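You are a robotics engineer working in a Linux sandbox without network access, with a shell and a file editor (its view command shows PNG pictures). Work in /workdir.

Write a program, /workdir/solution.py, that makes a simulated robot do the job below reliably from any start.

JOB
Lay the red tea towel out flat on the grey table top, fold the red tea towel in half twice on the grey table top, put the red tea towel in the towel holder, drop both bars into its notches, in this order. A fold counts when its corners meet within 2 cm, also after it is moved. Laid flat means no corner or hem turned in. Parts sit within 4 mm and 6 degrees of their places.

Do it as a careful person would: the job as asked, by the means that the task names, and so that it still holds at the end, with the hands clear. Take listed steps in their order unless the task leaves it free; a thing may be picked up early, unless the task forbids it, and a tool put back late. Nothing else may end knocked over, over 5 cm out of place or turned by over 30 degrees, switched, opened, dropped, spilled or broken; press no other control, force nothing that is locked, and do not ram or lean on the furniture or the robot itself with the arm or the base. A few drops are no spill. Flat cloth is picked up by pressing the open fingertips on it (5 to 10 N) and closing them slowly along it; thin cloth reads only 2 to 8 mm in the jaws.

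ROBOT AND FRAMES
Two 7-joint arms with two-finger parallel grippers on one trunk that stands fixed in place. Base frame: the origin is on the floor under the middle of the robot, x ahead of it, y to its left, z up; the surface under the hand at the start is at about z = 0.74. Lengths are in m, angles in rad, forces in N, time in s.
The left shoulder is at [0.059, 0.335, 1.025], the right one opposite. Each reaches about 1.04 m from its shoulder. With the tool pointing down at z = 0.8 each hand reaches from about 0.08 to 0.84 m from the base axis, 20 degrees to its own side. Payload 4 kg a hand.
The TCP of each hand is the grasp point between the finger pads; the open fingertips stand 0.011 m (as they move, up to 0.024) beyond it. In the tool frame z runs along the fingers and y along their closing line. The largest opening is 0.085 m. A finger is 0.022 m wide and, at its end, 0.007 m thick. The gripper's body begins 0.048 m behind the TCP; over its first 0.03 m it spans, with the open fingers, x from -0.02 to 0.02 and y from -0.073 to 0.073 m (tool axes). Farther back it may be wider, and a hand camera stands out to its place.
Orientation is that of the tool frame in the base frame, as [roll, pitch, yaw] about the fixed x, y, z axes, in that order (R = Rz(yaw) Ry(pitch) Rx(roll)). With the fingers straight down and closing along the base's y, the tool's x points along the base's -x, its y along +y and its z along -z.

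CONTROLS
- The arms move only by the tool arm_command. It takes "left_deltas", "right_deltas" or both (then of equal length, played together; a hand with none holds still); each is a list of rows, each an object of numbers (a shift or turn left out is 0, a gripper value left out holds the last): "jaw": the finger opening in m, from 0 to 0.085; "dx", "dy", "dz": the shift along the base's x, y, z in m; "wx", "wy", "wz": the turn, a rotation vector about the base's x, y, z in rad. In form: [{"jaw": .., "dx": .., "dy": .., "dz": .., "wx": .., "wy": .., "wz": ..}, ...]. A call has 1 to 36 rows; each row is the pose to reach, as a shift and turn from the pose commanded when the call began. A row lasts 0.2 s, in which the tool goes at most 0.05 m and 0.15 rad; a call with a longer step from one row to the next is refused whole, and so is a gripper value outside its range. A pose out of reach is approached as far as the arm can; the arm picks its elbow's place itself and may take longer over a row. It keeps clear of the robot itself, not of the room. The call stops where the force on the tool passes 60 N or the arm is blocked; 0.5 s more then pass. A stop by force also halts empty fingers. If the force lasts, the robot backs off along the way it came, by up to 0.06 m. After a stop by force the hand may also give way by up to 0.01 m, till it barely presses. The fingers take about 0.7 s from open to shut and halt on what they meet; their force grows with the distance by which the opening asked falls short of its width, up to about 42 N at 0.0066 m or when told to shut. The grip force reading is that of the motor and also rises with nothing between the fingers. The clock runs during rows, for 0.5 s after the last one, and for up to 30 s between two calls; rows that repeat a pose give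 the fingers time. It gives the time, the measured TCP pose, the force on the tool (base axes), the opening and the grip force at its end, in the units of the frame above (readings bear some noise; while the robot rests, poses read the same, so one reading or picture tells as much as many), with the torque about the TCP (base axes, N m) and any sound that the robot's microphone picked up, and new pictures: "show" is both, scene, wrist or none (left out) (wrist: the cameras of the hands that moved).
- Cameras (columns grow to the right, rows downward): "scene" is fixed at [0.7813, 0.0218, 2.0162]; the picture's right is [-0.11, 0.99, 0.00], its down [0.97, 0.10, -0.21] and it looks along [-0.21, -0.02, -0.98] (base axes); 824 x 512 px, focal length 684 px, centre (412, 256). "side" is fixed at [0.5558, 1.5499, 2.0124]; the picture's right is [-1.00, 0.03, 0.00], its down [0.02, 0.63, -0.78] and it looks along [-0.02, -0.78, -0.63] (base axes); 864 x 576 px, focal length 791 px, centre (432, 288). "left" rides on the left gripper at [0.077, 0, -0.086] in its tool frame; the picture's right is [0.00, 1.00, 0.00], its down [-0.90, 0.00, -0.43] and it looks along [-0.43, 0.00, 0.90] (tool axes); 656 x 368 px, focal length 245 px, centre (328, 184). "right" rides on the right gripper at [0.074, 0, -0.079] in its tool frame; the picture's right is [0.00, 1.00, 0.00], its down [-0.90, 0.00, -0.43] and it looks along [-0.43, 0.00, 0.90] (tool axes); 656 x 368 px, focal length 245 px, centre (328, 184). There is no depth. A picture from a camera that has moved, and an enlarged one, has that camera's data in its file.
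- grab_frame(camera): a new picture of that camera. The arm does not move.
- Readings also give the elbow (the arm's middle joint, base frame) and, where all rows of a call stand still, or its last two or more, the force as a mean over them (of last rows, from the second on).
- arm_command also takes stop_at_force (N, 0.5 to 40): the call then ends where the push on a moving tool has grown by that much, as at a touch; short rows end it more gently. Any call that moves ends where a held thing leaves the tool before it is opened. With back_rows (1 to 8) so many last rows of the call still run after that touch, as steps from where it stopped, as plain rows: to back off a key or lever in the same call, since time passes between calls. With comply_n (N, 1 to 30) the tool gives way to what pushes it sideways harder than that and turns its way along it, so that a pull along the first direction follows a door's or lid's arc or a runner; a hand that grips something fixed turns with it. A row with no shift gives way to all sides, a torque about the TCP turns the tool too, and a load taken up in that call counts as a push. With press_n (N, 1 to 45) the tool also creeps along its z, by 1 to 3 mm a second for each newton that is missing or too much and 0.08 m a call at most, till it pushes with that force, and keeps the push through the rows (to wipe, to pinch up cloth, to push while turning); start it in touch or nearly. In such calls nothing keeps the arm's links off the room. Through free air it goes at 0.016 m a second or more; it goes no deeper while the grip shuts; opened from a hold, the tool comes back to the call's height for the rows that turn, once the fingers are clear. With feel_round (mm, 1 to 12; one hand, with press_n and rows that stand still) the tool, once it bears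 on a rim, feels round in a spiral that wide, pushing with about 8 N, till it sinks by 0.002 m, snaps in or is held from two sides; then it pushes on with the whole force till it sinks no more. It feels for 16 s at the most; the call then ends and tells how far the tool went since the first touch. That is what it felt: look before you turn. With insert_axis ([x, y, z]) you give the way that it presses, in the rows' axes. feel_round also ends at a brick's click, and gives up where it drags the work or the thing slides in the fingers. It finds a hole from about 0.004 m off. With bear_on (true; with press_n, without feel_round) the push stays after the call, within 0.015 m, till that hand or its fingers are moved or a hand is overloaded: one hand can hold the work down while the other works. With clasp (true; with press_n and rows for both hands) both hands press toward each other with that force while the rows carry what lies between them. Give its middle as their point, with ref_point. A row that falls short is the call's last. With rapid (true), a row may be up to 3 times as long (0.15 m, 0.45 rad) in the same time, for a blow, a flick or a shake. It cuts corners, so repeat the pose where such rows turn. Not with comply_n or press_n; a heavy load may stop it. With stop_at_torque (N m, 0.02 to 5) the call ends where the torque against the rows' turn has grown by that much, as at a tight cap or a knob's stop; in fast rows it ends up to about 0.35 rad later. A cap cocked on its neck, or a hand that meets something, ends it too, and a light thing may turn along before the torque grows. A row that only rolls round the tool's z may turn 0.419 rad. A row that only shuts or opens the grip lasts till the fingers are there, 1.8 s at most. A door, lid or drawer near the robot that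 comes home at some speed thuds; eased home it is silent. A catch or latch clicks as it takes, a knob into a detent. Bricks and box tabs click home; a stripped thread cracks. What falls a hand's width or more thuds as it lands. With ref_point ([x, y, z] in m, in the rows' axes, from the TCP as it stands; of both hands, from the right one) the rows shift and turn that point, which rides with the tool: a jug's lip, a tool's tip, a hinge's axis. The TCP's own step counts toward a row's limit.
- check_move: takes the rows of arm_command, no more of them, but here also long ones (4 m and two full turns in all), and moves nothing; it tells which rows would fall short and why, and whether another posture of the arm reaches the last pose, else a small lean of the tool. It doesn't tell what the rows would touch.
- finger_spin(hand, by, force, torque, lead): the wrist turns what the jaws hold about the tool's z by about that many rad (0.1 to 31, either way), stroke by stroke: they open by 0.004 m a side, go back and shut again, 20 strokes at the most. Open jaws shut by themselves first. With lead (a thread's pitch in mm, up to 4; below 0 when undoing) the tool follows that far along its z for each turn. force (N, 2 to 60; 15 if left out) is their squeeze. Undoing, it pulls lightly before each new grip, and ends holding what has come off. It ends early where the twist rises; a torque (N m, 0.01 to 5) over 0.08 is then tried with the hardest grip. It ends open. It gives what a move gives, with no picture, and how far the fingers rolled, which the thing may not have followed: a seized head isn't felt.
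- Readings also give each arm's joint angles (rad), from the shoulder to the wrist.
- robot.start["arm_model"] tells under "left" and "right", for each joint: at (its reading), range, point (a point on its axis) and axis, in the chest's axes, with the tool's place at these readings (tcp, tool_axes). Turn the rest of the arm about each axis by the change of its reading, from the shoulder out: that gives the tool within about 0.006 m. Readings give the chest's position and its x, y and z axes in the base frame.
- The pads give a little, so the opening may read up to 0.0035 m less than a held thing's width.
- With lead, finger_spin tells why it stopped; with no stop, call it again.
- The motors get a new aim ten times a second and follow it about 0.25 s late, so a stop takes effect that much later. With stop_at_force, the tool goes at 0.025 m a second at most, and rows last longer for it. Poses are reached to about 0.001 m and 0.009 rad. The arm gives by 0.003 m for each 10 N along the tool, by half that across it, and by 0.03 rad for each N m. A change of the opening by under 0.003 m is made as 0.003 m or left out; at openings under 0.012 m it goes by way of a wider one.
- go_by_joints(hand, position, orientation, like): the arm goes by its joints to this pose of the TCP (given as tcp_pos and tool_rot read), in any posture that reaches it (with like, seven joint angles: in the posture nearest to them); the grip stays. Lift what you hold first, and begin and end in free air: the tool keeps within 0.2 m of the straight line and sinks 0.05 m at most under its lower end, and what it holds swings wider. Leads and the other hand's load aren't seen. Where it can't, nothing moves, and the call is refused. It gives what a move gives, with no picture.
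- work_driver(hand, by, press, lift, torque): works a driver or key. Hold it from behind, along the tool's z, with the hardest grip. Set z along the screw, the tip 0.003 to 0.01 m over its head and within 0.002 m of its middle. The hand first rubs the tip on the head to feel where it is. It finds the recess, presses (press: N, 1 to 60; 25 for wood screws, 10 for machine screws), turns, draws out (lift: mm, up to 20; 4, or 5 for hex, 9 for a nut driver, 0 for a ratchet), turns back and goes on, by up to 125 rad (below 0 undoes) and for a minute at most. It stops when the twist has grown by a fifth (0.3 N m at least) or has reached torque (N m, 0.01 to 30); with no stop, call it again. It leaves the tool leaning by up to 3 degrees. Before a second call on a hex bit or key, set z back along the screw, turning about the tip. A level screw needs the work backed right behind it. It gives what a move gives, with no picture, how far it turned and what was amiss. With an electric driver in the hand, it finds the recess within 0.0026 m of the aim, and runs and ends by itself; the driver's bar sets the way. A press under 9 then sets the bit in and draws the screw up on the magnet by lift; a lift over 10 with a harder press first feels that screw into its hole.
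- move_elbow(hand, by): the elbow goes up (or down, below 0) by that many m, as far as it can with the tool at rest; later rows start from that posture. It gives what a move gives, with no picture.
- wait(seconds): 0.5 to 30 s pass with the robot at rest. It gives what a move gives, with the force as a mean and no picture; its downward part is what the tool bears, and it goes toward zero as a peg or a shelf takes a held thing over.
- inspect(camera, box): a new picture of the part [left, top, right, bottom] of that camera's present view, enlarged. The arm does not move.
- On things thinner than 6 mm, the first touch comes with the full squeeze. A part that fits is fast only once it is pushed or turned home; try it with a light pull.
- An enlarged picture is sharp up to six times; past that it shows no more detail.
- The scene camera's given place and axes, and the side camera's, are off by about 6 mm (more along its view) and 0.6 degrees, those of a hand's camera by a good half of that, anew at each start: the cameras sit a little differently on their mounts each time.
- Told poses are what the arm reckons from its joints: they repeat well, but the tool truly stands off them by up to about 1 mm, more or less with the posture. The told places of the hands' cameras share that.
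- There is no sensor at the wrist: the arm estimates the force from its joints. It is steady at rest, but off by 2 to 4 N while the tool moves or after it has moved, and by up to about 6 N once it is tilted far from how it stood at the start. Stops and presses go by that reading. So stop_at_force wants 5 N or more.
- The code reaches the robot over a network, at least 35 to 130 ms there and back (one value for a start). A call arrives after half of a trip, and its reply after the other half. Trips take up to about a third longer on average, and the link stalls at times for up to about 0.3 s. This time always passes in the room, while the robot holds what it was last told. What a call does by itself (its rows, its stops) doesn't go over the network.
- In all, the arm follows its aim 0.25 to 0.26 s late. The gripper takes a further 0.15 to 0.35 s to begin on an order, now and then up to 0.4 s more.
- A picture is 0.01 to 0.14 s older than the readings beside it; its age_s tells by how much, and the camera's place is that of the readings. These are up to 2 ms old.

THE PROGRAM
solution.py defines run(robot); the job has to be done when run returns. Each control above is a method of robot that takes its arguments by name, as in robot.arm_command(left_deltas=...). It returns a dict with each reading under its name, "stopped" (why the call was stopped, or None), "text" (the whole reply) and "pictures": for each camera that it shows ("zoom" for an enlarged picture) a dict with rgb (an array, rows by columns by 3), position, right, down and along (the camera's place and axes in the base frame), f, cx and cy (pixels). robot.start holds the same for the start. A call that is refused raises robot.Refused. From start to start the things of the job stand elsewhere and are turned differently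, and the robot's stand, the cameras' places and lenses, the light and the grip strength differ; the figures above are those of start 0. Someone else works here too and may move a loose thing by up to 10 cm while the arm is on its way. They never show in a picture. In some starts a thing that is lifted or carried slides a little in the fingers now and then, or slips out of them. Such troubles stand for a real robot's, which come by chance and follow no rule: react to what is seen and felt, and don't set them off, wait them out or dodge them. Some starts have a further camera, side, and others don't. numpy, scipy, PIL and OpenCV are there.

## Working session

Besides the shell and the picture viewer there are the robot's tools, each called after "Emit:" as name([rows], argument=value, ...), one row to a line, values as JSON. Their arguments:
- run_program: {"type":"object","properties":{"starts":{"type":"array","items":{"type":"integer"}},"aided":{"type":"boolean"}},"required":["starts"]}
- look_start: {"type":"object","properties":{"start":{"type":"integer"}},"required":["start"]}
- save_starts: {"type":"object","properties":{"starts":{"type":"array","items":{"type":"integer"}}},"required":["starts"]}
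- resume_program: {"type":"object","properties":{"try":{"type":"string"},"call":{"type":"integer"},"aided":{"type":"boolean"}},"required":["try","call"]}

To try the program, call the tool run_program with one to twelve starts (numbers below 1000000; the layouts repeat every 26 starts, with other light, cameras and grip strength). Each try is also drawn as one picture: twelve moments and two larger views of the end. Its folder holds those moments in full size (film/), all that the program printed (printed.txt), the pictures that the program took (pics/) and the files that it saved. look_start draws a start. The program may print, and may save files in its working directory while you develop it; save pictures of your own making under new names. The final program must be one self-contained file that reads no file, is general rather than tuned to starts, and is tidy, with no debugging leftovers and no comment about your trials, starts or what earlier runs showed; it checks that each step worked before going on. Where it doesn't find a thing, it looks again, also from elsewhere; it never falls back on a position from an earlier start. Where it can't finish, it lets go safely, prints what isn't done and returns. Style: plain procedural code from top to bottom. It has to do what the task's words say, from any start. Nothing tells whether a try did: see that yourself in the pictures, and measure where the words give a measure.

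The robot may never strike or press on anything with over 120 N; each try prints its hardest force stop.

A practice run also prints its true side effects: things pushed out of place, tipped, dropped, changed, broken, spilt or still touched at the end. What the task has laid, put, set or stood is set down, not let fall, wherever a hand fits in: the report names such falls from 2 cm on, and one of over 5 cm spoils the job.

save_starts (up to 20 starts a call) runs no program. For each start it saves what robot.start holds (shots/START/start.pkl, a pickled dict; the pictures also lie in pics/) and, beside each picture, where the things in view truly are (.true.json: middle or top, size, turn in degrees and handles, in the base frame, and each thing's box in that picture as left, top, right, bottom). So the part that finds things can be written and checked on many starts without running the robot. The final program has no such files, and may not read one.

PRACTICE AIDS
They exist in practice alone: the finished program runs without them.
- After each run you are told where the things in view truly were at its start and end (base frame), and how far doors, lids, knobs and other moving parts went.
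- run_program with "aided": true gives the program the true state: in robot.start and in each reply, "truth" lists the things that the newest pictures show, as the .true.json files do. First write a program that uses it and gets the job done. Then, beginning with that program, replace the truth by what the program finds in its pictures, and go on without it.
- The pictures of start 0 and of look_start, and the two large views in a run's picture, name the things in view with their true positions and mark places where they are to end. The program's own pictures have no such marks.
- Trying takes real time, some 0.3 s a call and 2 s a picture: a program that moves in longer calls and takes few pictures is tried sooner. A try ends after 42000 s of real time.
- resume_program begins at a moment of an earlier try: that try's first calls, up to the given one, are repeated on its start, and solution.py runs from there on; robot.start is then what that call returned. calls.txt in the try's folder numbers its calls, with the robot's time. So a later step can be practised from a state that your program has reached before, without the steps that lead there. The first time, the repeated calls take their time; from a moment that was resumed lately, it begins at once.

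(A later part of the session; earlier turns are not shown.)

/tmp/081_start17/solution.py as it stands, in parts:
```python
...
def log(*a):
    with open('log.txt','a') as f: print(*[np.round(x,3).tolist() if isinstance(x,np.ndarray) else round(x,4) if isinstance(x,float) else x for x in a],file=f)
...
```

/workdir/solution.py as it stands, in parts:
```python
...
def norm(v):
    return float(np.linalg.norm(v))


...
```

View /tmp/st_bad.png

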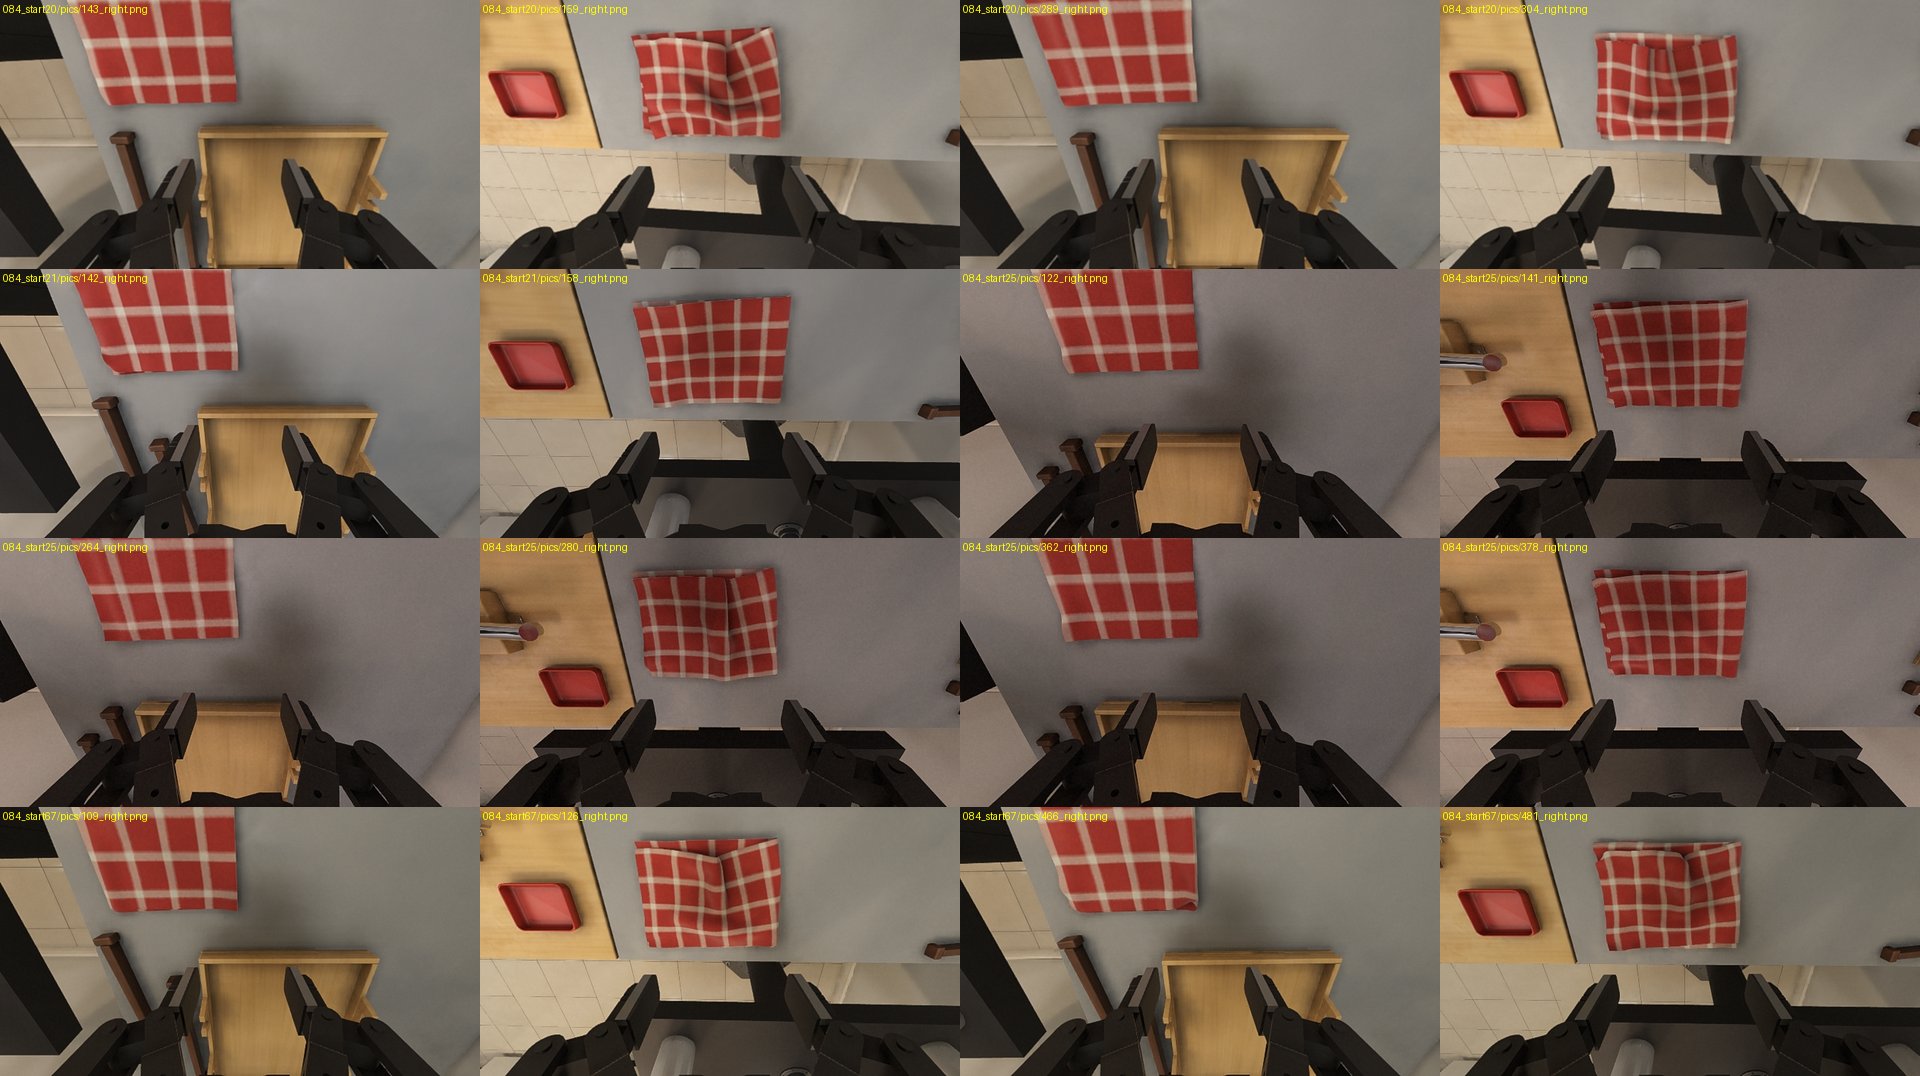

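```bash
cd /workdir; ls runs | tail -15; ls runs/084_start24; ls keep083/083_start10 | head -20; ls keep083; sed -n 1,200p keep083/083_start10/log.txt | cut -c1-220 | tail -60; ls tools
```

```text
083_start39
083_start7
083_start9
084_start20
084_start21
084_start22
084_start23
084_start24
084_start25
084_start53
084_start57
084_start60
084_start67
084_start70
084_start84
calls.txt
film
film.png
pics
printed.txt
solution.py
calib.pkl
calls.txt
film
film.png
joints.pkl
log.txt
pics
printed.txt
solution.py
v01_survey.jpg
v01_survey.pkl
v02_closer.jpg
v02_closer.pkl
v03_closer.jpg
v03_closer.pkl
v04_strip.jpg
v04_strip.pkl
v05_closel.jpg
v05_closel.pkl
v06_closel.jpg
083_start0
083_start10
083_start12
083_start14
083_start16
083_start19
083_start28
083_start30
083_start37
083_start39
083_start7
083_start9
[free] t=265.8 real=2478 l:[0.431, 0.584, 0.991] y180 w=0.0226 F=[-3.1, 0.5, 0.5] r:[0.576, 0.307, 0.861] y89 w=0.0126 F=[3.0, -2.2, 3.0]
       [[0.413, 0.356, 0.743], [0.418, 0.352, 0.741], [0.41, 0.357, 0.756], [0.411, 0.36, 0.751]] 0.26 0.761 
FOLD2
holder [0.668, -0.326, 0.0, 0.0, 0.0] [0.6668, -0.3251, 0.0009, -0.0027, 0.0] (1.0,) [([0.668, -0.324, 0.77], -90.0, 0)]
gaps [0.007, 0.006, 0.009, 0.018, 0.013, 0.015]
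box [0.499, 0.24] -89.1 0.2431 0.1826 0.0057 0.0059 [0.0, 0.001, 0.001, 0.008] [0.253, 0.185] free 1.0
[stack] t=273.5 real=2503 l:[0.431, 0.584, 0.99] y180 w=0.0226 F=[-1.5, -1.8, -0.9] r:[0.479, 0.211, 0.949] y180 w=0.0851 F=[1.6, -0.5, 3.0]
       [[0.413, 0.356, 0.743], [0.418, 0.352, 0.741], [0.41, 0.357, 0.756], [0.411, 0.36, 0.751]] 0.26 0.761 
SIDES second fold [0.247, 0.179] len l/r [-0.007, 0.006] br behind/ahead [0.006, 0.004] [0.007, 0.006, 0.009, 0.018, 0.013, 0.015] [[0.413, 0.356, 0.743], [0.418, 0.352, 0.741], [0.41, 0.357, 0.756], [0.411, 0.36, 0.751]
STACK top short [0.004, -0.003] weave 0.608
[shut] t=279.0 real=2571 l:[0.431, 0.584, 0.99] y180 w=0.0226 F=[-1.6, -0.9, -0.1] r:[0.502, 0.138, 0.743] y181 w=0.0063 F=[0.8, -3.5, 8.1]
       [[0.413, 0.356, 0.743], [0.418, 0.352, 0.741], [0.41, 0.357, 0.756], [0.412, 0.359, 0.751]] 0.25 0.763 
[carry] t=280.4 real=2600 l:[0.431, 0.584, 0.99] y180 w=0.0226 F=[-2.0, -1.2, -0.2] r:[0.523, 0.111, 0.806] y187 w=0.0059 F=[-0.1, 0.8, 2.8]
       [[0.414, 0.3, 0.743], [0.419, 0.297, 0.741], [0.411, 0.301, 0.756], [0.412, 0.303, 0.751]] 0.23 0.819 
gaps [0.006, 0.005, 0.009, 0.017, 0.013, 0.014]
   watch right joint 4 0.7132 wall 0.0176
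[carry] t=289.6 real=2752 l:[0.431, 0.584, 0.99] y180 w=0.0226 F=[-2.0, -1.4, 0.3] r:[0.67, -0.426, 0.765] y182 w=0.0044 F=[0.2, 0.8, 3.2]
       [[0.59, -0.2, 0.75], [0.596, -0.2, 0.749], [0.585, -0.201, 0.761], [0.586, -0.2, 0.757]] 0.25 0.781 
gaps [0.006, 0.004, 0.008, 0.016, 0.012, 0.013]
   watch right joint 6 0.8599 wall 0.018
IN
   watch right joint 6 0.6266 wall 0.0178
gaps [0.006, 0.004, 0.008, 0.016, 0.012, 0.013]
box [0.671, -0.322] -90.6 0.2468 0.1809 0.0064 0.0028 [0.003, 0.004, 0.004, 0.009] [0.252, 0.185] free 1.0
[in] t=293.5 real=2779 l:[0.431, 0.584, 0.99] y180 w=0.0226 F=[-2.3, -2.0, 1.1] r:[0.655, -0.325, 0.953] y180 w=0.0851 F=[1.3, -1.0, 3.0]
       [[0.59, -0.2, 0.75], [0.596, -0.2, 0.749], [0.585, -0.201, 0.761], [0.586, -0.2, 0.757]] 0.26 0.766 
SIDES second fold [0.247, 0.179] len l/r [-0.001, 0.004] br behind/ahead [0.005, -0.001] [0.006, 0.004, 0.008, 0.016, 0.012, 0.013] [[0.59, -0.2, 0.75], [0.596, -0.2, 0.749], [0.585, -0.201, 0.761], [0.586, -0.2, 0.757]]
STACK top short [0.004, -0.003] weave 0.6389
   elbow left 0.785 0.1063 0.119 2.7 None
holder [0.668, -0.326, 0.0, 0.0, 0.0] [0.6669, -0.3252, 0.0014, -0.0024, -0.0] (1.0, 1.0) [([0.668, -0.324, 0.77], -90.0, 0)]
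filled 0
bars at [0.497, -0.325] [[0.484, -0.342, 1.536, 0.0, 0.0], [0.416, -0.33, 1.536, 0.0, 0.0]]
bar [0.484, -0.338, 1.536, 0.0, 0.0] 1 [0.4833, -0.3394, 1.5355, 0.0009, 0.0] (1.0, 0.91) [([0.417, -0.328, 0.751], -2.0, 0), ([0.485, -0.339, 0.751], 178.0, 0)]
bar [0.416, -0.33, 1.536, 0.0, 0.0] 1 [0.416, -0.3291, 1.5306, 0.0008, 0.0] (0.91, 0.93) [([0.417, -0.328, 0.751], -2.0, 0), ([0.485, -0.339, 0.751], 178.0, 0)]
plan 4.6722 3.143 0.0 0.0
[bar] t=313.7 real=2841 l:[0.432, 0.499, 0.99] y180 w=0.0226 F=[-1.7, -1.0, 1.2] r:[0.415, -0.33, 0.743] y268 w=0.0144 F=[-0.7, -0.8, 4.3]
       [[0.59, -0.2, 0.75], [0.596, -0.2, 0.749], [0.585, -0.201, 0.761], [0.586, -0.2, 0.757]] 0.26 0.766 
shift 0.0 high 0.0002
holder [0.668, -0.326, 0.0, 0.0, 0.0] [0.6667, -0.3252, 0.001, -0.0026, 0.0] (0.93, 1.0) [([0.668, -0.324, 0.77], -90.0, 0)]
filled 1
bars at [0.497, -0.325] [[0.484, -0.342, 1.536, 0.0, 0.0], [0.556, -0.354, 1.571, 0.02, 0.0]]
bar [0.484, -0.346, 1.536, 0.02, 0.0] 1 [0.4831, -0.3396, 1.5362, 0.0011, 0.0] (1.0, 0.91) [([0.669, -0.394, 0.793], -90.0, 0), ([0.485, -0.339, 0.751], 178.0, 0)]
bar [0.556, -0.35, 1.571, 0.02, 0.0] 2 False (1.0, 0.91) [([0.669, -0.394, 0.793], -90.0, 0), ([0.485, -0.339, 0.751], 178.0, 0)]
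bar [0.556, -0.342, 1.571, 0.02, 0.0] 2 False (1.0, 0.91) [([0.669, -0.394, 0.793], -90.0, 0), ([0.485, -0.339, 0.751], 178.0, 0)]
bar [0.556, -0.342, 1.571, 0.02, 0.0] 2 False (0.91, 0.55) [([0.669, -0.394, 0.793], -90.0, 0), ([0.485, -0.339, 0.751], 178.0, 0)]
plan 4.6778 3.1425 0.0 0.0
[bar] t=349.2 real=2961 l:[0.433, 0.497, 0.99] y180 w=0.0226 F=[-1.4, 0.3, -0.5] r:[0.483, -0.34, 0.743] y268 w=0.0144 F=[-0.8, 0.6, 3.1]
       [[0.59, -0.2, 0.75], [0.596, -0.2, 0.749], [0.585, -0.201, 0.761], [0.586, -0.2, 0.757]] 0.26 0.766 
shift 0.0 high 0.0
holder [0.668, -0.326, 0.0, 0.0, 0.0] [0.6668, -0.325, 0.0015, -0.0027, 0.0] (0.55, 1.0) [([0.668, -0.324, 0.77], -90.0, 0)]
filled 2
seated? [0.0009, -0.0002, 0.0012, 0.0016, -0.0] (1.0, 0.84)
seated? [0.0, -0.0048, 0.0025, 0.0017, 0.0] (0.84, 0.86)
seated? [0.0002, 0.0, 0.0, 0.0007, 0.0] (0.86, 0.91)
bar [0.667, -0.254, 0.0, 0.055, 0.0] 1 [0.6669, -0.255, 0.0015, 0.0427, 0.0] (0.86, 0.91) [([0.669, -0.394, 0.793], -90.0, 0), ([0.668, -0.254, 0.793], 90.0, 0)]
seated? [0.0002, 0.0, 0.0, 0.0007, 0.0] (0.86, 0.91)
BARS
[end] t=366.3 real=3017 l:[0.433, 0.498, 0.991] y180 w=0.0603 F=[-1.7, 0.0, 0.2] r:[0.667, -0.308, 0.991] y270 w=0.0599 F=[-0.2, -1.2, 4.3]
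       [[0.59, -0.2, 0.75], [0.596, -0.2, 0.749], [0.585, -0.201, 0.761], [0.586, -0.2, 0.757]] 0.26 0.766 
gaps [0.006, 0.004, 0.008, 0.016, 0.012, 0.013] [([0.668, -0.324, 0.77], -90.0, 0)] [([0.669, -0.394, 0.793], -90.0, 0), ([0.668, -0.254, 0.793], 90.0, 0)]
__pycache__
barchk.py
barchk2.py
barchk3.py
barfit.py
bars_068.py
bars_077.py
bars_078.py
bars_079.py
bars_082.py
bars_083.py
barset.py
brief.py
build.py
cloth_021.py
cloth_024.py
cloth_028.py
cloth_030.py
cloth_045.py
cloth_052.py
cloth_053.py
cloth_056.py
cloth_075.py
cloth_077.py
cloth_078.py
cloth_079.py
cloth_082.py
cloth_083.py
cloth_old.py
core_052.py
core_056.py
core_077.py
core_079.py
core_082.py
core_083.py
corners.py
crop.py
curl.py
damage.py
dev_077.py
dev_078.py
dev_079.py
ed.py
exp009.py
exp_049.py
exp_051.py
exp_062.py
exp_064.py
exp_066.py
f1.py
f1scan.py
f2scan.py
fake.py
fake2.py
fake3.py
find_078.py
find_079.py
find_082.py
find_083.py
flatfit.py
fold_021.py
fold_024.py
fold_028.py
fold_030.py
fold_042.py
fold_043.py
fold_045.py
fold_052.py
fold_053.py
fold_056.py
fold_060.py
fold_066.py
fold_068.py
fold_075.py
fold_077.py
fold_077b.py
fold_078.py
fold_079.py
fold_082.py
fold_083.py
guard.py
holdfit.py
ik.py
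ikfit.py
last.sh
main_052.py
main_053.py
main_060.py
main_066.py
main_075.py
main_077.py
main_078.py
main_079.py
main_082.py
main_083.py
mont.py
names.py
replay.py
short.py
solution_045.py
solution_051.py
solution_084.py
solution_full.py
stages.py
states.py
story.py
strip.py
t8.py
tbars.py
tbars2.py
tedge.py
tfind.py
tfind2.py
twist.py
viewpkl.py
wrap.py
```

```bash
cd /workdir; sed -n 1,200p keep083/083_start10/log.txt | cut -c1-220 | grep -n "" | sed -n '/FLAT/,/FOLD2/p'; cat dev.py | head -120
```

```text
82:FLAT
83:bow [-0.0035, -0.002] [0.247, -0.247]
84:[shut] t=215.0 real=1909 l:[0.602, 0.392, 0.742] y90 w=0.0022 F=[-2.3, -0.7, 7.8] r:[0.599, -0.07, 0.741] y270 w=0.0022 F=[-0.7, -1.9, 8.5]
85:       [[0.44, 0.414, 0.741], [0.755, 0.4, 0.751], [0.756, -0.085, 0.752], [0.44, -0.084, 0.741]] 0.93 0.759 
86:[hang] t=218.0 real=1945 l:[0.597, 0.346, 0.95] y90 w=0.0022 F=[-1.3, -1.5, -3.0] r:[0.598, -0.111, 0.949] y270 w=0.0022 F=[1.9, 0.4, 2.8]
87:       [[0.606, 0.369, 0.788], [0.619, 0.355, 0.796], [0.627, -0.122, 0.796], [0.619, -0.125, 0.792]] 0.11 0.964 
88:[over] t=221.6 real=1982 l:[0.338, 0.347, 0.819] y90 w=0.0022 F=[-0.8, -1.6, 1.1] r:[0.338, -0.11, 0.82] y270 w=0.0022 F=[1.1, -0.7, 3.2]
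89:       [[0.339, 0.369, 0.657], [0.352, 0.355, 0.665], [0.359, -0.123, 0.665], [0.353, -0.125, 0.663]] 0.12 0.834 
90:[laid] t=224.7 real=2026 l:[0.575, 0.347, 0.75] y90 w=0.0022 F=[-2.2, 1.0, 0.9] r:[0.575, -0.113, 0.75] y270 w=0.0022 F=[0.4, -1.7, 3.9]
91:       [[0.415, 0.367, 0.751], [0.421, 0.36, 0.741], [0.421, -0.129, 0.741], [0.418, -0.128, 0.741]] 0.48 0.764 
92:FOLD1
93:[survey] t=229.5 real=2061 l:[0.543, 0.315, 1.103] y90 w=0.0851 F=[-1.6, -1.0, -0.7] r:[0.537, 0.0, 1.102] y270 w=0.0851 F=[0.4, -1.5, 3.4]
94:       [[0.415, 0.367, 0.751], [0.421, 0.36, 0.741], [0.421, -0.129, 0.741], [0.418, -0.128, 0.741]] 0.5 0.754 
95:box [0.499, 0.118] 90.0 0.4979 0.1807 0.0071 0.0057 [0.002, 0.008, 0.001, 0.003] [0.507, 0.191] free 1.0
96:gaps [0.014, 0.003, 0.495, 0.489, 0.496, 0.488]
97:box [0.499, 0.118] 90.0 0.4956 0.1792 0.0073 0.0064 [0.001, 0.008, 0.0, 0.002] [0.504, 0.191] free 1.0
98:SIDES first fold [0.494, 0.179] len l/r [0.008, 0.0] br behind/ahead [-0.002, 0.002] [0.014, 0.003, 0.495, 0.489, 0.496, 0.488] [[0.415, 0.367, 0.751], [0.421, 0.36, 0.741], [0.421, -0.129, 0.741], [0.418, -0.128, 0.741]
99:corner [0.593, -0.129] [0.59, -0.128]
100:[shut] t=240.2 real=2136 l:[0.434, 0.451, 0.991] y180 w=0.0851 F=[-2.3, -0.7, -0.5] r:[0.567, -0.11, 0.742] y270 w=0.0033 F=[3.3, 0.3, 5.4]
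101:       [[0.414, 0.367, 0.751], [0.421, 0.36, 0.741], [0.419, -0.125, 0.741], [0.415, -0.125, 0.742]] 0.49 0.754 
102:flap K-guess [0.002, -0.002, -0.001] [-0.002, -0.0, -0.002] lean [0.006, 0.402]
103:in K-guess [0.0, -0.002, -0.001] [-0.004, -0.0, -0.002] lean [0.006, 0.402]
104:down K-guess [0.0, -0.002, -0.002] [-0.004, -0.001, -0.002] lean [0.006, 0.402]
105:K K-guess [-0.002, -0.002, -0.003] [-0.004, 0.001, -0.005] lean [0.006, 0.402]
106:[K] t=256.5 real=2334 l:[0.428, 0.283, 0.804] y110 w=0.0022 F=[0.4, -1.2, -0.4] r:[0.436, 0.24, 0.956] y92 w=0.0022 F=[1.8, -2.0, 3.0]
107:       [[0.413, 0.355, 0.751], [0.42, 0.349, 0.741], [0.424, 0.312, 0.809], [0.426, 0.309, 0.811]] 0.24 0.972 
108:[level] t=259.2 real=2374 l:[0.422, 0.21, 0.901] y180 w=0.0022 F=[3.2, -1.2, -1.9] r:[0.568, 0.218, 0.885] y90 w=0.003 F=[-3.3, -0.6, 4.4]
109:       [[0.413, 0.355, 0.751], [0.42, 0.349, 0.741], [0.409, 0.224, 0.922], [0.413, 0.225, 0.923]] 0.25 0.93 
110:   in tool [[-5, -1, -28], [-9, 0, -27]]
111:depths [0.032, 0.032, 0.032, 0.032, 0.032, 0.032, 0.032, 0.03, 0.029, 0.029, 0.028, 0.028, 0.028, 0.027] [[-0.009, -0.0, -0.027], [-0.005, -0.001, -0.028]]
112:shift [0.002, -0.015] [0.414, 0.354] depth 0.0325
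113:[landed] t=262.1 real=2433 l:[0.422, 0.328, 0.757] y180 w=0.0022 F=[2.6, -3.5, -0.1] r:[0.575, 0.337, 0.75] y89 w=0.0022 F=[-3.1, 0.7, 5.4]
114:       [[0.413, 0.356, 0.75], [0.42, 0.349, 0.741], [0.413, 0.345, 0.778], [0.414, 0.345, 0.777]] 0.25 0.783 
115:   in tool [[-3, -27, -2], [-4, 0, -27], [-5, 0, -28], [-8, -26, -14]]
116:[free] t=265.8 real=2478 l:[0.431, 0.584, 0.991] y180 w=0.0226 F=[-3.1, 0.5, 0.5] r:[0.576, 0.307, 0.861] y89 w=0.0126 F=[3.0, -2.2, 3.0]
117:       [[0.413, 0.356, 0.743], [0.418, 0.352, 0.741], [0.41, 0.357, 0.756], [0.411, 0.36, 0.751]] 0.26 0.761 
118:FOLD2
import time, pickle, os, re
T0=time.time()
START=int(re.search(r'start(\d+)',os.getcwd()).group(1)) if 'start' in os.getcwd() else -1
def log(*a):
    with open('log.txt','a') as f: print(*[np.round(x,3).tolist() if isinstance(x,np.ndarray) else round(x,4) if isinstance(x,float) else x for x in a],file=f)
def begin(robot):
    S['robot']=robot; note(robot.start); S['arms']=robot.start['arm_model']
    for h in HANDS: read_hand(h)
    S['cams']=dict(robot.start.get('pictures') or {}); log(P)
def cam(name):
    if name not in S['cams']:
        S['cams'][name]=note(S['robot'].grab_frame(camera=name))['pictures'][name]
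    return S['cams'][name]
def thing(name,key=None):
    return [t for t in S['truth'] if t['name']==name and (key is None or key in t)]
def tc(): return np.array(thing('red tea towel')[0]['own_corners'])
def st(tag):
    n=S['now']; t=thing('red tea towel') if 'truth' in S else None
    log(f"[{tag}] t={n['time_s']} real={time.time()-T0:.0f}", *(f"{h[0]}:{np.round(tip_of(h),3).tolist()} y{math.degrees(S[h]['yaw']):.0f} w={n[h+'_width']} F={n[h+'_contact_force']}" for h in HANDS))
    if t and tag[0]!='_': log('      ',t[0]['own_corners'],t[0]['lies_open'],t[0]['top_z'], {k:v for k,v in t[0].items() if k not in ('name','centre','corners','top_z','own_corners','lies_open','box')} or '')
NS=[0]
def keep(tag,rgb):
    NS[0]+=1; cv2.imwrite(f'v{NS[0]:02d}_{tag}.jpg',np.clip(rgb,0,255).astype(np.uint8)[...,::-1],[cv2.IMWRITE_JPEG_QUALITY,90])
def zoom(name,c,r,tag=None):
    if name=='side' and 'side' not in S['cams']: name='scene'
    pic=cam(name); u=project(pic,c); k=pic['f']*r/((np.array(c)-pic['position'])@pic['along']); h,w=pic['rgb'].shape[:2]
    b=[max(0,u[0]-k*w/h),max(0,u[1]-k),min(w,u[0]+k*w/h),min(h,u[1]+k)]
    try: p=note(S['robot'].inspect(camera=name,box=[int(x) for x in b]))['pictures']['zoom']
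    except Exception as e: log('zoom failed',e); return None
    if tag: keep(tag,p['rgb'])
    return p
def snap(name,tag=None):
    p=note(S['robot'].grab_frame(camera=name))['pictures'][name]
    if tag: keep(tag,p['rgb'])
    return p
def draw(view,tips=(),marks=()):
    im=np.ascontiguousarray(np.clip(view['rgb'],0,255).astype(np.uint8)); im[~view['known']]//=3
    P=lambda p:tuple(int(round(x)) for x in ((np.asarray(p)[:2]-view['low'])/view['cell'])[::-1])
    for p,f in zip(view['outline'][::2],view['free'][::2]): cv2.circle(im,P(p),0,(0,255,0) if f else (255,0,255))
    for t in tips:
        for e in t['edges']: cv2.line(im,P(t['point']),P(t['point']+0.03*e),(0,0,255),1)
        cv2.putText(im,f"{math.degrees(t['angle']):.0f} b{t['blunt']*1000:.0f} w{t['weave']:.1f}",(min(P(t['point'])[0],im.shape[1]-140),P(t['point'])[1]),0,0.45,(0,255,255) if t['clean'] else (255,255,0),1)
    for m in marks: cv2.circle(im,P(m),4,(0,255,255),1)
    return im
def show(tag,view,tips=(),marks=(),pics=None):
    if view is None: log('no view',tag); return
    if 'truth' in S and thing('red tea towel'): marks=list(marks)+list(tc())
    keep(tag,draw(view,tips,marks))
    if pics: pickle.dump((pics,S.get('truth')),open(f'v{NS[0]:02d}_{tag}.pkl','wb'))
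def jaws(h,tag):
    if not P.get('jaws'): return
    p=note(S['robot'].inspect(camera=h,box=[228,150,428,262]))['pictures']['zoom']; keep(tag+h[0],p['rgb'])
P=dict(jaws=0,cap=520)
class Cap(BaseException): pass
def jw(h,tag): keep(tag,note(S['robot'].inspect(camera=h,box=[218,126,438,250]))['pictures']['zoom']['rgb'])
def set_table(tb):
    near=tb[0]-0.345; S['wall']=tb[1]-0.499
    S['table']=dict(right=tb[1]-0.134,near=near,far=tb[0]+0.345,left=tb[1]+0.499,middle=tb[1]+0.183,front=max(near+0.035,0.37))
def gaps():
    if 'truth' not in S or not thing('red tea towel'): return ''
    c=tc(); return np.round([norm(c[i]-c[j]) for i,j in ((0,1),(3,2),(0,3),(1,2),(0,2),(1,3))],3)
def truth_of(name):
    return [(t['centre'],t['yaw'],t.get('tilt')) for t in thing(name,'centre')] if 'truth' in S else ''
def dump(tag,pic):
    pickle.dump((pic,S.get('truth')),open(f'v{NS[0]:02d}_{tag}.pkl','wb'))
def restore(robot,folder,jaws=None):
    import ast
    S['robot']=robot; note(robot.start); S['cams']={}; S['arms']=robot.start.get('arm_model') or pickle.load(open('/workdir/shots/13/start.pkl','rb'))['arm_model']
    for h in HANDS:
        read_hand(h); S[h]['jaw']=0.0 if width(h)<0.012 else None
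    lines=open(f'/workdir/runs/{folder}/log.txt').read().split('\n')
    z=[l for l in lines if l.startswith('zone')][0]
    S['table']=ast.literal_eval(z[5:z.index('}')+1]); S['holder']=np.array(ast.literal_eval(z[z.index('}')+2:z.index(']')+1]))
    S['wall']=S['table']['left']-TABLE[1]
    m=[np.array(ast.literal_eval(l[6:l.index(']')+1])) for l in lines if l.startswith('mount')]
    if m: S['mount']=dict(zip(HANDS,m)); S['calibrated']=True
    with open('log.txt','a') as f:
        print(z,file=f)
        for l in lines:
            if l.startswith('mount'): print(l,file=f)
TR=[]
def trace(rows,options):
    if S['now']['time_s']>P['cap']: raise Cap()
    n=S['now']; TR.append((rows,{k:v for k,v in options.items()},{k:v for k,v in n.items() if k.endswith(('angles','elbow','tcp_pos','tool_rot')) or k=='time_s'}))
    pickle.dump(TR,open('joints.pkl','wb'))
def watch(hand,course):
    low,high=np.transpose(S['arms'][hand]['range']); room=np.minimum(course-low,high-course).min(0); w=wall_gap(hand,course)
    if room.min()<0.05 or w<0.03: log('   watch',hand,'joint',int(room.argmin())+1,float(room.min()),'wall',float(w))
def on_plane(pic, pixels, z):
    px = np.asarray(pixels, float)
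    ray = pic["along"] + ((px[..., :1] - pic["cx"]) * pic["right"] + (px[..., 1:] - pic["cy"]) * pic["down"]) / pic["f"]
    return pic["position"] + ray * (z - pic["position"][2]) / ray[..., 2:]
def sides(box,length,breadth,what):
    try: c=corners_of(box); w=box['way']
    except Retry: return
    log('SIDES',what,np.array([length,breadth]),'len l/r',np.array([(c[2]-c[0])@w,(c[3]-c[1])@w])-length,'br behind/ahead',np.array([(c[0]-c[1])@across(w),(c[2]-c[3])@across(w)])-breadth,gaps(),tc() if 'truth' in S and thing('red tea towel') else '')
BATCH=[1,2,3,5,8,11,13,18,4,6,15,17]
V=BATCH.index(START) if START in BATCH else 0
def kin():
    if P.get('fake') or 'truth' not in S or not thing('red tea towel'): return
    c=tc(); k=c[np.argsort(-c[:,2])[:2]] if S['left']['tip'][2]>0.8 else c[np.argsort(np.linalg.norm(c-S['left']['tip'],axis=1))[:4]]
    log('   in tool',((k-tip_of('left'))@tool_pose('left')[1]*1000).round().astype(int).tolist())
def sidelook(tag):
    c=tc().mean(0)
    for yaw,d,h,tilt in ((math.pi,0.07,0.035,1.1),):
        pic=look({'left':[{'tip':at(c[:2]+[0,0.12],0.12),'jaw':0.085},{'tip':at(c[:2]+[-0.03,d],h+0.04),'yaw':yaw,'lean':(0,-tilt)}]})['left']
        z=enlarged('left',pic,c+np.array([[-.03,.02,-.02],[.08,-.06,.03],[-.03,-.06,.03],[.08,.02,-.02]])); keep(tag,z['rgb']); dump(tag,z)
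def saved_view(folder):
    import glob
    pics,_=pickle.load(open(sorted(glob.glob(f'/workdir/runs/{folder}/v*_measure.pkl'))[-1],'rb')); return zone_view(pics,0.004)
def snaps(tag,hands=('left',)):
    if P.get('fake') or not P.get('jaws'): return
    for h in hands:
        p=snap(h,tag+h[0]); dump(tag+h[0],p)
def kpair():
    c=tc(); return c[np.argsort(np.linalg.norm(c-S['right']['tip'],axis=1))[:2]]
def krel(tag,guess):
    if P.get('fake') or 'truth' not in S or not thing('red tea towel'): return
    k=kpair(); log(tag,'K-guess',k[0]-guess,k[1]-guess,'lean',S['right']['lean'])
_run=run
```

```bash
cd /workdir; cat > tools/f2tab.py <<'E'
import glob,re,ast,numpy as np,sys
np.set_printoptions(linewidth=250,suppress=True)
for d in sorted(glob.glob('keep083/*')+glob.glob('keep078/*')+glob.glob('keep077/*')):
    try: L=open(d+'/log.txt').read().split('\n')
    except Exception: continue
    def st(i):
        w=re.findall(r'w=([\d.]+)',L[i]); 
        try: c=np.array(ast.literal_eval(L[i+1].strip()[:L[i+1].strip().index(']]')+2]))
        except Exception: c=None
        return [float(x) for x in w],c
    ks=[i for i,l in enumerate(L) if l.startswith('[level]')]
    for k in ks:
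        sh=max(i for i in range(k) if L[i].startswith('[shut]'))
        la=max(i for i in range(k) if L[i].startswith('[laid]'))
        K=max(i for i in range(k) if L[i].startswith('[K]'))
        fr=[i for i in range(k,len(L)) if L[i].startswith('[free]')]
        if not fr: continue
        fr=fr[0]
        c0=st(la)[1]; right=np.argsort(c0[:,1])[:2]; left=np.argsort(c0[:,1])[2:]
        # bottom ply on the left = lower z
        c=st(fr)[1]; o=np.argsort(c[:,2]); 
        lb=left[np.argmin(c[left,2])]; 
        pair={0:3,3:0,1:2,2:1}
        top=pair[lb]; inner=[i for i in right if i!=top][0]; lt=[i for i in left if i!=lb][0]
        cl=st(k)[1]; cs=st(sh)[1]
        ins=[i for i in range(fr,len(L)) if L[i].startswith('[in]')]
        nxt=[i for i in range(fr,len(L)) if L[i].startswith('[survey]')]
        s=''
        if ins and (not nxt or ins[0]<nxt[0]):
            ci=st(ins[0])[1]; s=' IN top %s inn %s lt %s'%tuple(((ci[j]-ci[lb])*1000).round().astype(int) for j in (top,inner,lt))
        f=lambda v:(v*1000).round().astype(int)
        print(d[8:].replace('start',''),'wE',st(sh)[0][1],st(K)[0][1],'| inn-top laid',f(c0[inner]-c0[top]),'shut',f(cs[inner]-cs[top]),'lev',f(cl[inner]-cl[top]),'| top',f(c[top]-c[lb]),'inn',f(c[inner]-c[lb]),'lt',f(c[lt]-c[lb]),s)
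E
python3 tools/f2tab.py
```

```text
077_0 wE 0.0026 0.0026 | inn-top laid [ 7 13 20] shut [ 7 13 21] lev [  2  -6 -11] | top [-3  4 13] inn [-2  1  3] lt [-1  1  1]  IN top [-4  0 11] inn [-4  0  4] lt [-1  0  1]
077_11 wE 0.0056 0.0024 | inn-top laid [32 -6  1] shut [31 -7  2] lev [ 128    4 -173] | top [-16  17   5] inn [ 104 -102   -1] lt [ 1 -3  8]  IN top [-23  -1   4] inn [ 104 -108    3] lt [ 2 -6  6]
077_13 wE 0.0048 0.0024 | inn-top laid [0 2 2] shut [-1  2  2] lev [ 6 -3 -7] | top [ 2  1 17] inn [3 3 9] lt [-1  1  1]  IN top [ -5 -19  17] inn [4 0 8] lt [-1 -1  2]
077_14 wE 0.0036 0.0029 | inn-top laid [ 1  6 11] shut [ 0  7 12] lev [ 4 -3 -7] | top [-2  2 14] inn [-3 -1  3] lt [-2 -2  2]  IN top [-2  0 13] inn [-3 -2  3] lt [-1  0  2]
077_16 wE 0.0048 0.0023 | inn-top laid [ 5 11 10] shut [ 4 11 10] lev [10 -2 -5] | top [-6  5 18] inn [2 4 3] lt [-3  3  1]  IN top [-8 -3 17] inn [0 0 3] lt [-3  1  1]
077_18 wE 0.0061 0.0024 | inn-top laid [-3  3 -1] shut [-3  2 -1] lev [2 5 5] | top [-7  6 10] inn [-7 12  8] lt [-4  5  1]  IN top [-13 -21  12] inn [-8 -2 12] lt [-5  1  3]
077_7 wE 0.0048 0.0024 | inn-top laid [-2  4  7] shut [-2  3  7] lev [ 2 -1 -3] | top [-6  8  6] inn [-1  7  1] lt [2 4 1]  IN top [-10  -2   6] inn [-6  0  1] lt [0 1 1]
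078_1 wE 0.0032 0.0028 | inn-top laid [-3  3  0] shut [-3  2  0] lev [ 146  -10 -189] | top [-17  21   6] inn [ 124 -127    2] lt [-6  3  0] 
078_17 wE 0.0087 0.0023 | inn-top laid [ 4 11 15] shut [ 3 11 15] lev [  7  -8 -13] | top [-8  7 12] inn [-5 -5  2] lt [-6  0  1]  IN top [-11  -2  11] inn [ -7 -12  -1] lt [-6 -1  0]
078_18 wE 0.0054 0.0024 | inn-top laid [0 7 1] shut [0 7 0] lev [  5  -6 -11] | top [-1 12  8] inn [ 9 14  7] lt [-2  4  1] 
078_5 wE 0.0027 0.0027 | inn-top laid [1 4 2] shut [1 4 2] lev [ 3 -4 -7] | top [-2  3 17] inn [-3  1  7] lt [-1  0  1]  IN top [-5 -1 12] inn [-4 -1  8] lt [-1  0  1]
078_6 wE 0.0023 0.0023 | inn-top laid [-1  8 12] shut [ 1  7 11] lev [ 158   55 -189] | top [43 23  4] inn [163 -48   6] lt [-5  2  5] 
083_0 wE 0.005 0.0023 | inn-top laid [ 3 15 15] shut [ 2 15 15] lev [ 9 -5 -9] | top [-5  3 14] inn [1 0 4] lt [-2  2  1]  IN top [-6  0 13] inn [-1 -2  3] lt [-2  0  1]
083_10 wE 0.0033 0.0022 | inn-top laid [-3  1  0] shut [-4  0  1] lev [4 1 1] | top [-8  5 15] inn [-7  8 10] lt [-5  4  2]  IN top [-11  -1  12] inn [-10   0   8] lt [-6  0  1]
083_12 wE 0.0066 0.0024 | inn-top laid [-2  6  0] shut [-3  6  0] lev [ 7 -2 -5] | top [-2  9 18] inn [-2  8 10] lt [-3  1  1] 
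083_16 wE 0.0048 0.0023 | inn-top laid [ 0 -1 13] shut [-1  0 14] lev [18  8 11] | top [-7  3 15] inn [ 6 17  0] lt [-5 -5  1]  IN top [-11  -4  14] inn [ 0 16  0] lt [-5 -3  0]
083_28 wE 0.0028 0.0028 | inn-top laid [-5  5 -3] shut [-5  6 -4] lev [ 2 -3 -7] | top [-13   3  12] inn [-10   5  11] lt [-6  3  3]  IN top [-15  -2   7] inn [-13   0   6] lt [-7  0  2]
083_30 wE 0.0084 0.0023 | inn-top laid [ 1  4 -1] shut [ 1  5 -2] lev [-19 -24  -6] | top [14 47  3] inn [-1 22 12] lt [3 6 0] 
083_37 wE 0.0048 0.0024 | inn-top laid [-3  2  0] shut [-3  2  0] lev [ 3 -2 -5] | top [-12   9  12] inn [-9  8  7] lt [-3  3  0] 
083_37 wE 0.0067 0.0024 | inn-top laid [-2 -6  4] shut [-2 -6  5] lev [20 21 14] | top [ 1 -7  9] inn [24 22 -6] lt [  1 -13  10] 
083_39 wE 0.0047 0.0025 | inn-top laid [-2  6 11] shut [-2  6 10] lev [ 5 -4 -8] | top [-6  2 19] inn [-5  4  8] lt [-3  4  3]  IN top [-6 -2 14] inn [-5  1  5] lt [-3  1  1]
083_7 wE 0.0032 0.0028 | inn-top laid [ 2  3 11] shut [ 1  4 11] lev [ 4  0 -1] | top [-7  0 18] inn [-3  4  2] lt [-3  2  1] 
083_9 wE 0.0083 0.0029 | inn-top laid [-3 -3  4] shut [-4 -3  4] lev [27 15 26] | top [-7 17 14] inn [12 43  0] lt [  2 -13   4]  IN top [-15   0  12] inn [ 3 27  0] lt [ -4 -12   0]
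```

```bash
cd /workdir; cat > tools/hemlen.py <<'E'
import glob,re,ast,numpy as np,sys
np.set_printoptions(linewidth=250,suppress=True)
R=[]
for d in sorted(glob.glob('keep083/*')+glob.glob('keep078/*')):
    try: L=open(d+'/log.txt').read().split('\n')
    except Exception: continue
    def st(i):
        t=[np.array(ast.literal_eval(x)) for x in re.findall(r'[lr]:(\[[^\]]+\])',L[i])]
        s=L[i+1].strip(); c=np.array(ast.literal_eval(s[:s.index(']]')+2]))
        return t,c,float(s.split()[-1]) if len(s.split()[-1])<6 else 0,[float(x) for x in re.findall(r'w=([\d.]+)',L[i])]
    for k in [i for i,l in enumerate(L) if l.startswith('[level]')]:
        last=lambda tag:max(i for i in range(k) if L[i].startswith(tag))
        nxt=lambda tag:min(i for i in range(k,len(L)) if L[i].startswith(tag))
        try:
            (tl,tr),c,_,w=st(last('[laid]')); right=np.argsort(c[:,1])[:2]; left=np.argsort(c[:,1])[2:]
            lb=left[np.argmin(c[left,2]+0.3*c[left,1]*0)]; top={0:3,3:0,1:2,2:1}[lb]
            f=lambda v:np.round(np.array(v)*1000).astype(int)
            (_,hr),hc,hz,_=st(last('[hang]')); (_,kr),kc,kz,_=st(last('[K]')); (ll,lr),lc,_,_=st(nxt('[landed]')); fc=st(nxt('[free]'))[1]
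            cor=ast.literal_eval(L[last('corner ')][7:].replace('] [','],['))
            box=L[last('SIDES first')]
            row=np.r_[f(np.linalg.norm(hc[right]-hr,axis=1).max()),f(hz-hr[2]),f(np.linalg.norm(kc[right]-kr,axis=1).max()),f(kz-kr[2]),f(np.linalg.norm(lc[top]-lr)),f(lr[0]-ll[0]),f(lc[top][0]-ll[0]),f(lr[0]-fc[top][0]),f(lr[0]-fc[lb][0])]
            row2=np.r_[f(tr[:2]-c[top][:2]),f(tl[:2]-c[lb][:2]),f(np.array(cor[0])-tr[:2]),f(np.array(cor[1])-tr[:2])]
            print('%-7s'%d[8:].replace('start',''),w,'hang len,top',row[:2],'K len,top',row[2:4],'landed len, span, c-l',row[4:7],'tip-top,tip-lb',row[7:],'| laid r-corner',row2[:2],'l-corner',row2[2:4],'far_right-tip',row2[4:6],row2[6:], 'x %.2f'%tr[0])
            R.append(np.r_[row,row2])
        except Exception as e: print(d,e)
print(np.median(R,0))
E
python3 tools/hemlen.py; sed -n 444,505p solution.py; sed -n 226,252p solution.py
```

```text
078_1   [0.0023, 0.0023] hang len,top [158  13] K len,top [161  18] landed len, span, c-l [162 141 -14] tip-top,tip-lb [157 140] | laid r-corner [154  17] l-corner [153 -17] far_right-tip [ 11 -20] [  3 -20] x 0.53
078_17  [0.0023, 0.0023] hang len,top [158  14] K len,top [165  18] landed len, span, c-l [164 150 -11] tip-top,tip-lb [160 152] | laid r-corner [159  17] l-corner [152 -20] far_right-tip [ 15 -18] [ 16 -16] x 0.53
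078_18  [0.0027, 0.0027] hang len,top [164  14] K len,top [166  17] landed len, span, c-l [165 153  -9] tip-top,tip-lb [161 160] | laid r-corner [160  19] l-corner [159 -19] far_right-tip [ 17 -16] [ 15 -15] x 0.63
078_5   [0.0027, 0.0023] hang len,top [159  13] K len,top [164  17] landed len, span, c-l [162 151  -8] tip-top,tip-lb [159 157] | laid r-corner [155  20] l-corner [158 -20] far_right-tip [ 19 -18] [ 18 -17] x 0.53
078_6   [0.0023, 0.0023] hang len,top [163  14] K len,top [165  18] landed len, span, c-l [163 142 -14] tip-top,tip-lb [101 144] | laid r-corner [156  20] l-corner [154 -18] far_right-tip [ 17 -15] [ 19 -17] x 0.63
083_0   [0.0023, 0.0023] hang len,top [163  14] K len,top [167  17] landed len, span, c-l [165 149 -14] tip-top,tip-lb [162 157] | laid r-corner [157  23] l-corner [158 -19] far_right-tip [ 19 -18] [ 16 -17] x 0.53
083_10  [0.0022, 0.0022] hang len,top [159  15] K len,top [164  16] landed len, span, c-l [165 153  -9] tip-top,tip-lb [165 157] | laid r-corner [154  16] l-corner [154 -13] far_right-tip [ 18 -16] [ 15 -15] x 0.57
083_12  [0.0024, 0.0028] hang len,top [161  14] K len,top [163  17] landed len, span, c-l [163 151  -6] tip-top,tip-lb [159 157] | laid r-corner [159  22] l-corner [157 -20] far_right-tip [ 15 -18] [ 13 -17] x 0.53
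083_16  [0.0023, 0.0029] hang len,top [162  14] K len,top [163  19] landed len, span, c-l [162 151  -8] tip-top,tip-lb [161 154] | laid r-corner [159  16] l-corner [156 -23] far_right-tip [ 18 -18] [ 17 -16] x 0.53
083_28  [0.0024, 0.0024] hang len,top [164  13] K len,top [166  17] landed len, span, c-l [164 149 -12] tip-top,tip-lb [166 153] | laid r-corner [156  22] l-corner [153 -18] far_right-tip [ 17 -18] [ 14 -16] x 0.53
083_30  [0.0023, 0.0023] hang len,top [162  14] K len,top [157  16] landed len, span, c-l [161 150  -5] tip-top,tip-lb [159 155] | laid r-corner [159  18] l-corner [158 -23] far_right-tip [ 16 -19] [ 16 -17] x 0.53
083_37  [0.0024, 0.0024] hang len,top [160  13] K len,top [164  17] landed len, span, c-l [163 151 -10] tip-top,tip-lb [167 155] | laid r-corner [155  17] l-corner [156 -12] far_right-tip [ 19 -16] [ 16 -15] x 0.53
083_37  [0.0029, 0.0024] hang len,top [160  11] K len,top [159  17] landed len, span, c-l [158 149  -7] tip-top,tip-lb [156 157] | laid r-corner [152  13] l-corner [160 -18] far_right-tip [ 18 -21] [ 13 -17] x 0.53
083_39  [0.0025, 0.0025] hang len,top [164  14] K len,top [166  16] landed len, span, c-l [166 153 -11] tip-top,tip-lb [161 155] | laid r-corner [156  21] l-corner [156 -15] far_right-tip [ 20 -18] [ 17 -16] x 0.53
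083_7   [0.0024, 0.0024] hang len,top [160  13] K len,top [164  16] landed len, span, c-l [162 150 -10] tip-top,tip-lb [162 155] | laid r-corner [160  19] l-corner [159 -19] far_right-tip [ 17 -17] [ 16 -16] x 0.53
083_9   [0.0025, 0.0025] hang len,top [163  14] K len,top [168  17] landed len, span, c-l [163 143 -17] tip-top,tip-lb [158 151] | laid r-corner [158  17] l-corner [155 -21] far_right-tip [ 16 -18] [ 14 -17] x 0.58
[161.5  14.  164.   17.  163.  150.  -10.  160.5 155.  156.5  18.5 156.  -19.   17.  -18.   16.  -16.5]
def from_above(pic, low, high, height, cell):
    """The picture redrawn on a level plane (rows along x, columns along y), and where it has something to show."""
    x, y = np.meshgrid(np.arange(low[0], high[0], cell), np.arange(low[1], high[1], cell), indexing="ij")
    return sample(pic, np.stack([x, y, np.full_like(x, TOP + height)], -1))


def tints(rgb, shown):
    """Redness, yellowness and brightness as logarithms, each against the grey of the table."""
    r, g, b = np.moveaxis(np.log(rgb + 6.0), -1, 0)
    red, yellow, light = r - g, g - b, g
    grey = shown & (red < 0.24) & (yellow < 0.3) & (light > np.percentile(light[shown], 90) - 0.7)
    if grey.sum() < 50:
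        grey = shown
    return [c - np.median(c[grey]) for c in (red, yellow, light)]


def cloth_view(pics, low, high, height=0.002, cell=0.001):
    """The towel seen from above in one or more pictures: its mask, its outline, and where nothing is known."""
    best = None
    for pic in pics:
        rgb, shown = from_above(pic, low, high, height, cell)
        if shown.sum() < 500:
            continue
        red, yellow, light = tints(cv2.GaussianBlur(rgb, (0, 0), 0.8), shown)
        dark = ((light < -0.8) & (red < 0.25)).astype(np.uint8)
        dark = cv2.dilate(cv2.morphologyEx(dark, cv2.MORPH_OPEN, disc(9)), disc(5))
        x, y = np.ogrid[low[0]:high[0]:cell, low[1]:high[1]:cell]
        range_ = np.sqrt((x - pic["position"][0]) ** 2 + (y - pic["position"][1]) ** 2 + (pic["position"][2] - TOP) ** 2)
        layer = np.dstack([np.where(shown & (dark == 0), 1.0 / range_, 0.0), red, yellow])
        best = layer if best is None else np.where(layer[..., :1] > best[..., :1], layer, best)
    if best is None:
        return None
    known, red, yellow = best[..., 0] > 0, best[..., 1], best[..., 2]
    strong = (known & (red > 0.5) & (yellow < 0.3 * red)).astype(np.uint8)
    strong = cv2.morphologyEx(strong, cv2.MORPH_OPEN, disc(2))
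    pale = known & (red > 0.085) & (yellow < 0.6 * red + 0.06) & (cv2.dilate(strong, disc(13)) > 0)
    mask = cv2.morphologyEx(((strong > 0) | pale).astype(np.uint8), cv2.MORPH_OPEN, disc(1))
    mask = cv2.morphologyEx(np.pad(mask, 14), cv2.MORPH_CLOSE, disc(13))[14:-14, 14:-14].copy()
    contours = cv2.findContours(mask, cv2.RETR_EXTERNAL, cv2.CHAIN_APPROX_NONE)[0]
    contour = max(contours, key=cv2.contourArea, default=None)
    if contour is None or cv2.contourArea(contour) * cell ** 2 < 0.0006:
        return None
    mask = cv2.drawContours(np.zeros_like(mask), [contour], -1, 1, -1)
    cells = contour[:, 0, ::-1]
    edge = cv2.erode(np.pad(known, 1).astype(np.uint8), disc(5))[1:-1, 1:-1][cells[:, 0], cells[:, 1]] > 0
    ring = ndimage.gaussian_filter1d(cells * cell + low, 1.5, axis=0, mode="wrap")
    run = np.r_[0.0, np.cumsum(np.linalg.norm(np.diff(ring, axis=0), axis=1))]
    even = np.arange(0.0, run[-1], 0.001)
    outline = np.stack([np.interp(even, run, ring[:, k]) for k in (0, 1)], -1)
    free = np.interp(even, run, edge.astype(float)) > 0.99
    if np.sum(outline[:, 0] * np.roll(outline[:, 1], -1) - outline[:, 1] * np.roll(outline[:, 0], -1)) < 0:
        outline, free = outline[::-1], free[::-1]
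    return {"mask": mask, "known": known, "outline": outline, "free": free, "low": np.array(low), "cell": cell,
            "red": red, "area": mask.sum() * cell ** 2, "middle": np.array(ndimage.center_of_mass(mask)) * cell + low}


def fit_line(points):
    """A point, the direction from the first point to the last, and the scatter about the line."""
    middle = points.mean(0)
    way = np.linalg.svd(points - middle, full_matrices=False)[2][0]
    way = way * np.sign(way @ (points[-1] - points[0]) + 1e-12)
    return middle, way, float(np.std((points - middle) @ across(way)))
            note(S["robot"].go_by_joints(hand=hand, position=now[hand + "_tcp_pos"], orientation=now[hand + "_tool_rot"],
                                         like=choices[step].tolist()))
        except S["robot"].Refused:
            return


def clearance(joints):
    """The least gap between the two hands and arms."""
    (p, r), (q, s) = (balls_of(hand, joints[hand]) for hand in HANDS)
    return float(np.min(np.linalg.norm(p[:, None] - q, axis=2) - r[:, None] - s))


def prepare(paths):
    """Sets the elbows of hands in free air for their paths, and makes sure that the arms meet neither the wall nor each other."""
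    count = len(next(iter(paths.values())))
    courses = {hand: np.tile(joints_of(hand), (count + 1, 1)) for hand in HANDS}
    for hand, path in paths.items():
        courses[hand] = forecast(hand, joints_of(hand), [S[hand]] + path)
        if S[hand]["tip"][2] > TOP + 0.075 and strain(hand, courses[hand][1:]) > (0.4 if holds(hand) else 0.0):
            set_elbow(hand, path)
            courses[hand] = forecast(hand, joints_of(hand), [S[hand]] + path)
        if wall_gap(hand, courses[hand]) < min(0.008, wall_gap(hand, courses[hand][:1]) - 0.003):
            raise Retry("an arm would meet the wall")
    gaps = [clearance({hand: courses[hand][i] for hand in HANDS}) for i in range(count + 1)]
    if min(gaps) < min(0.005, gaps[0] - 0.003):
        raise Retry("the arms would meet")
```

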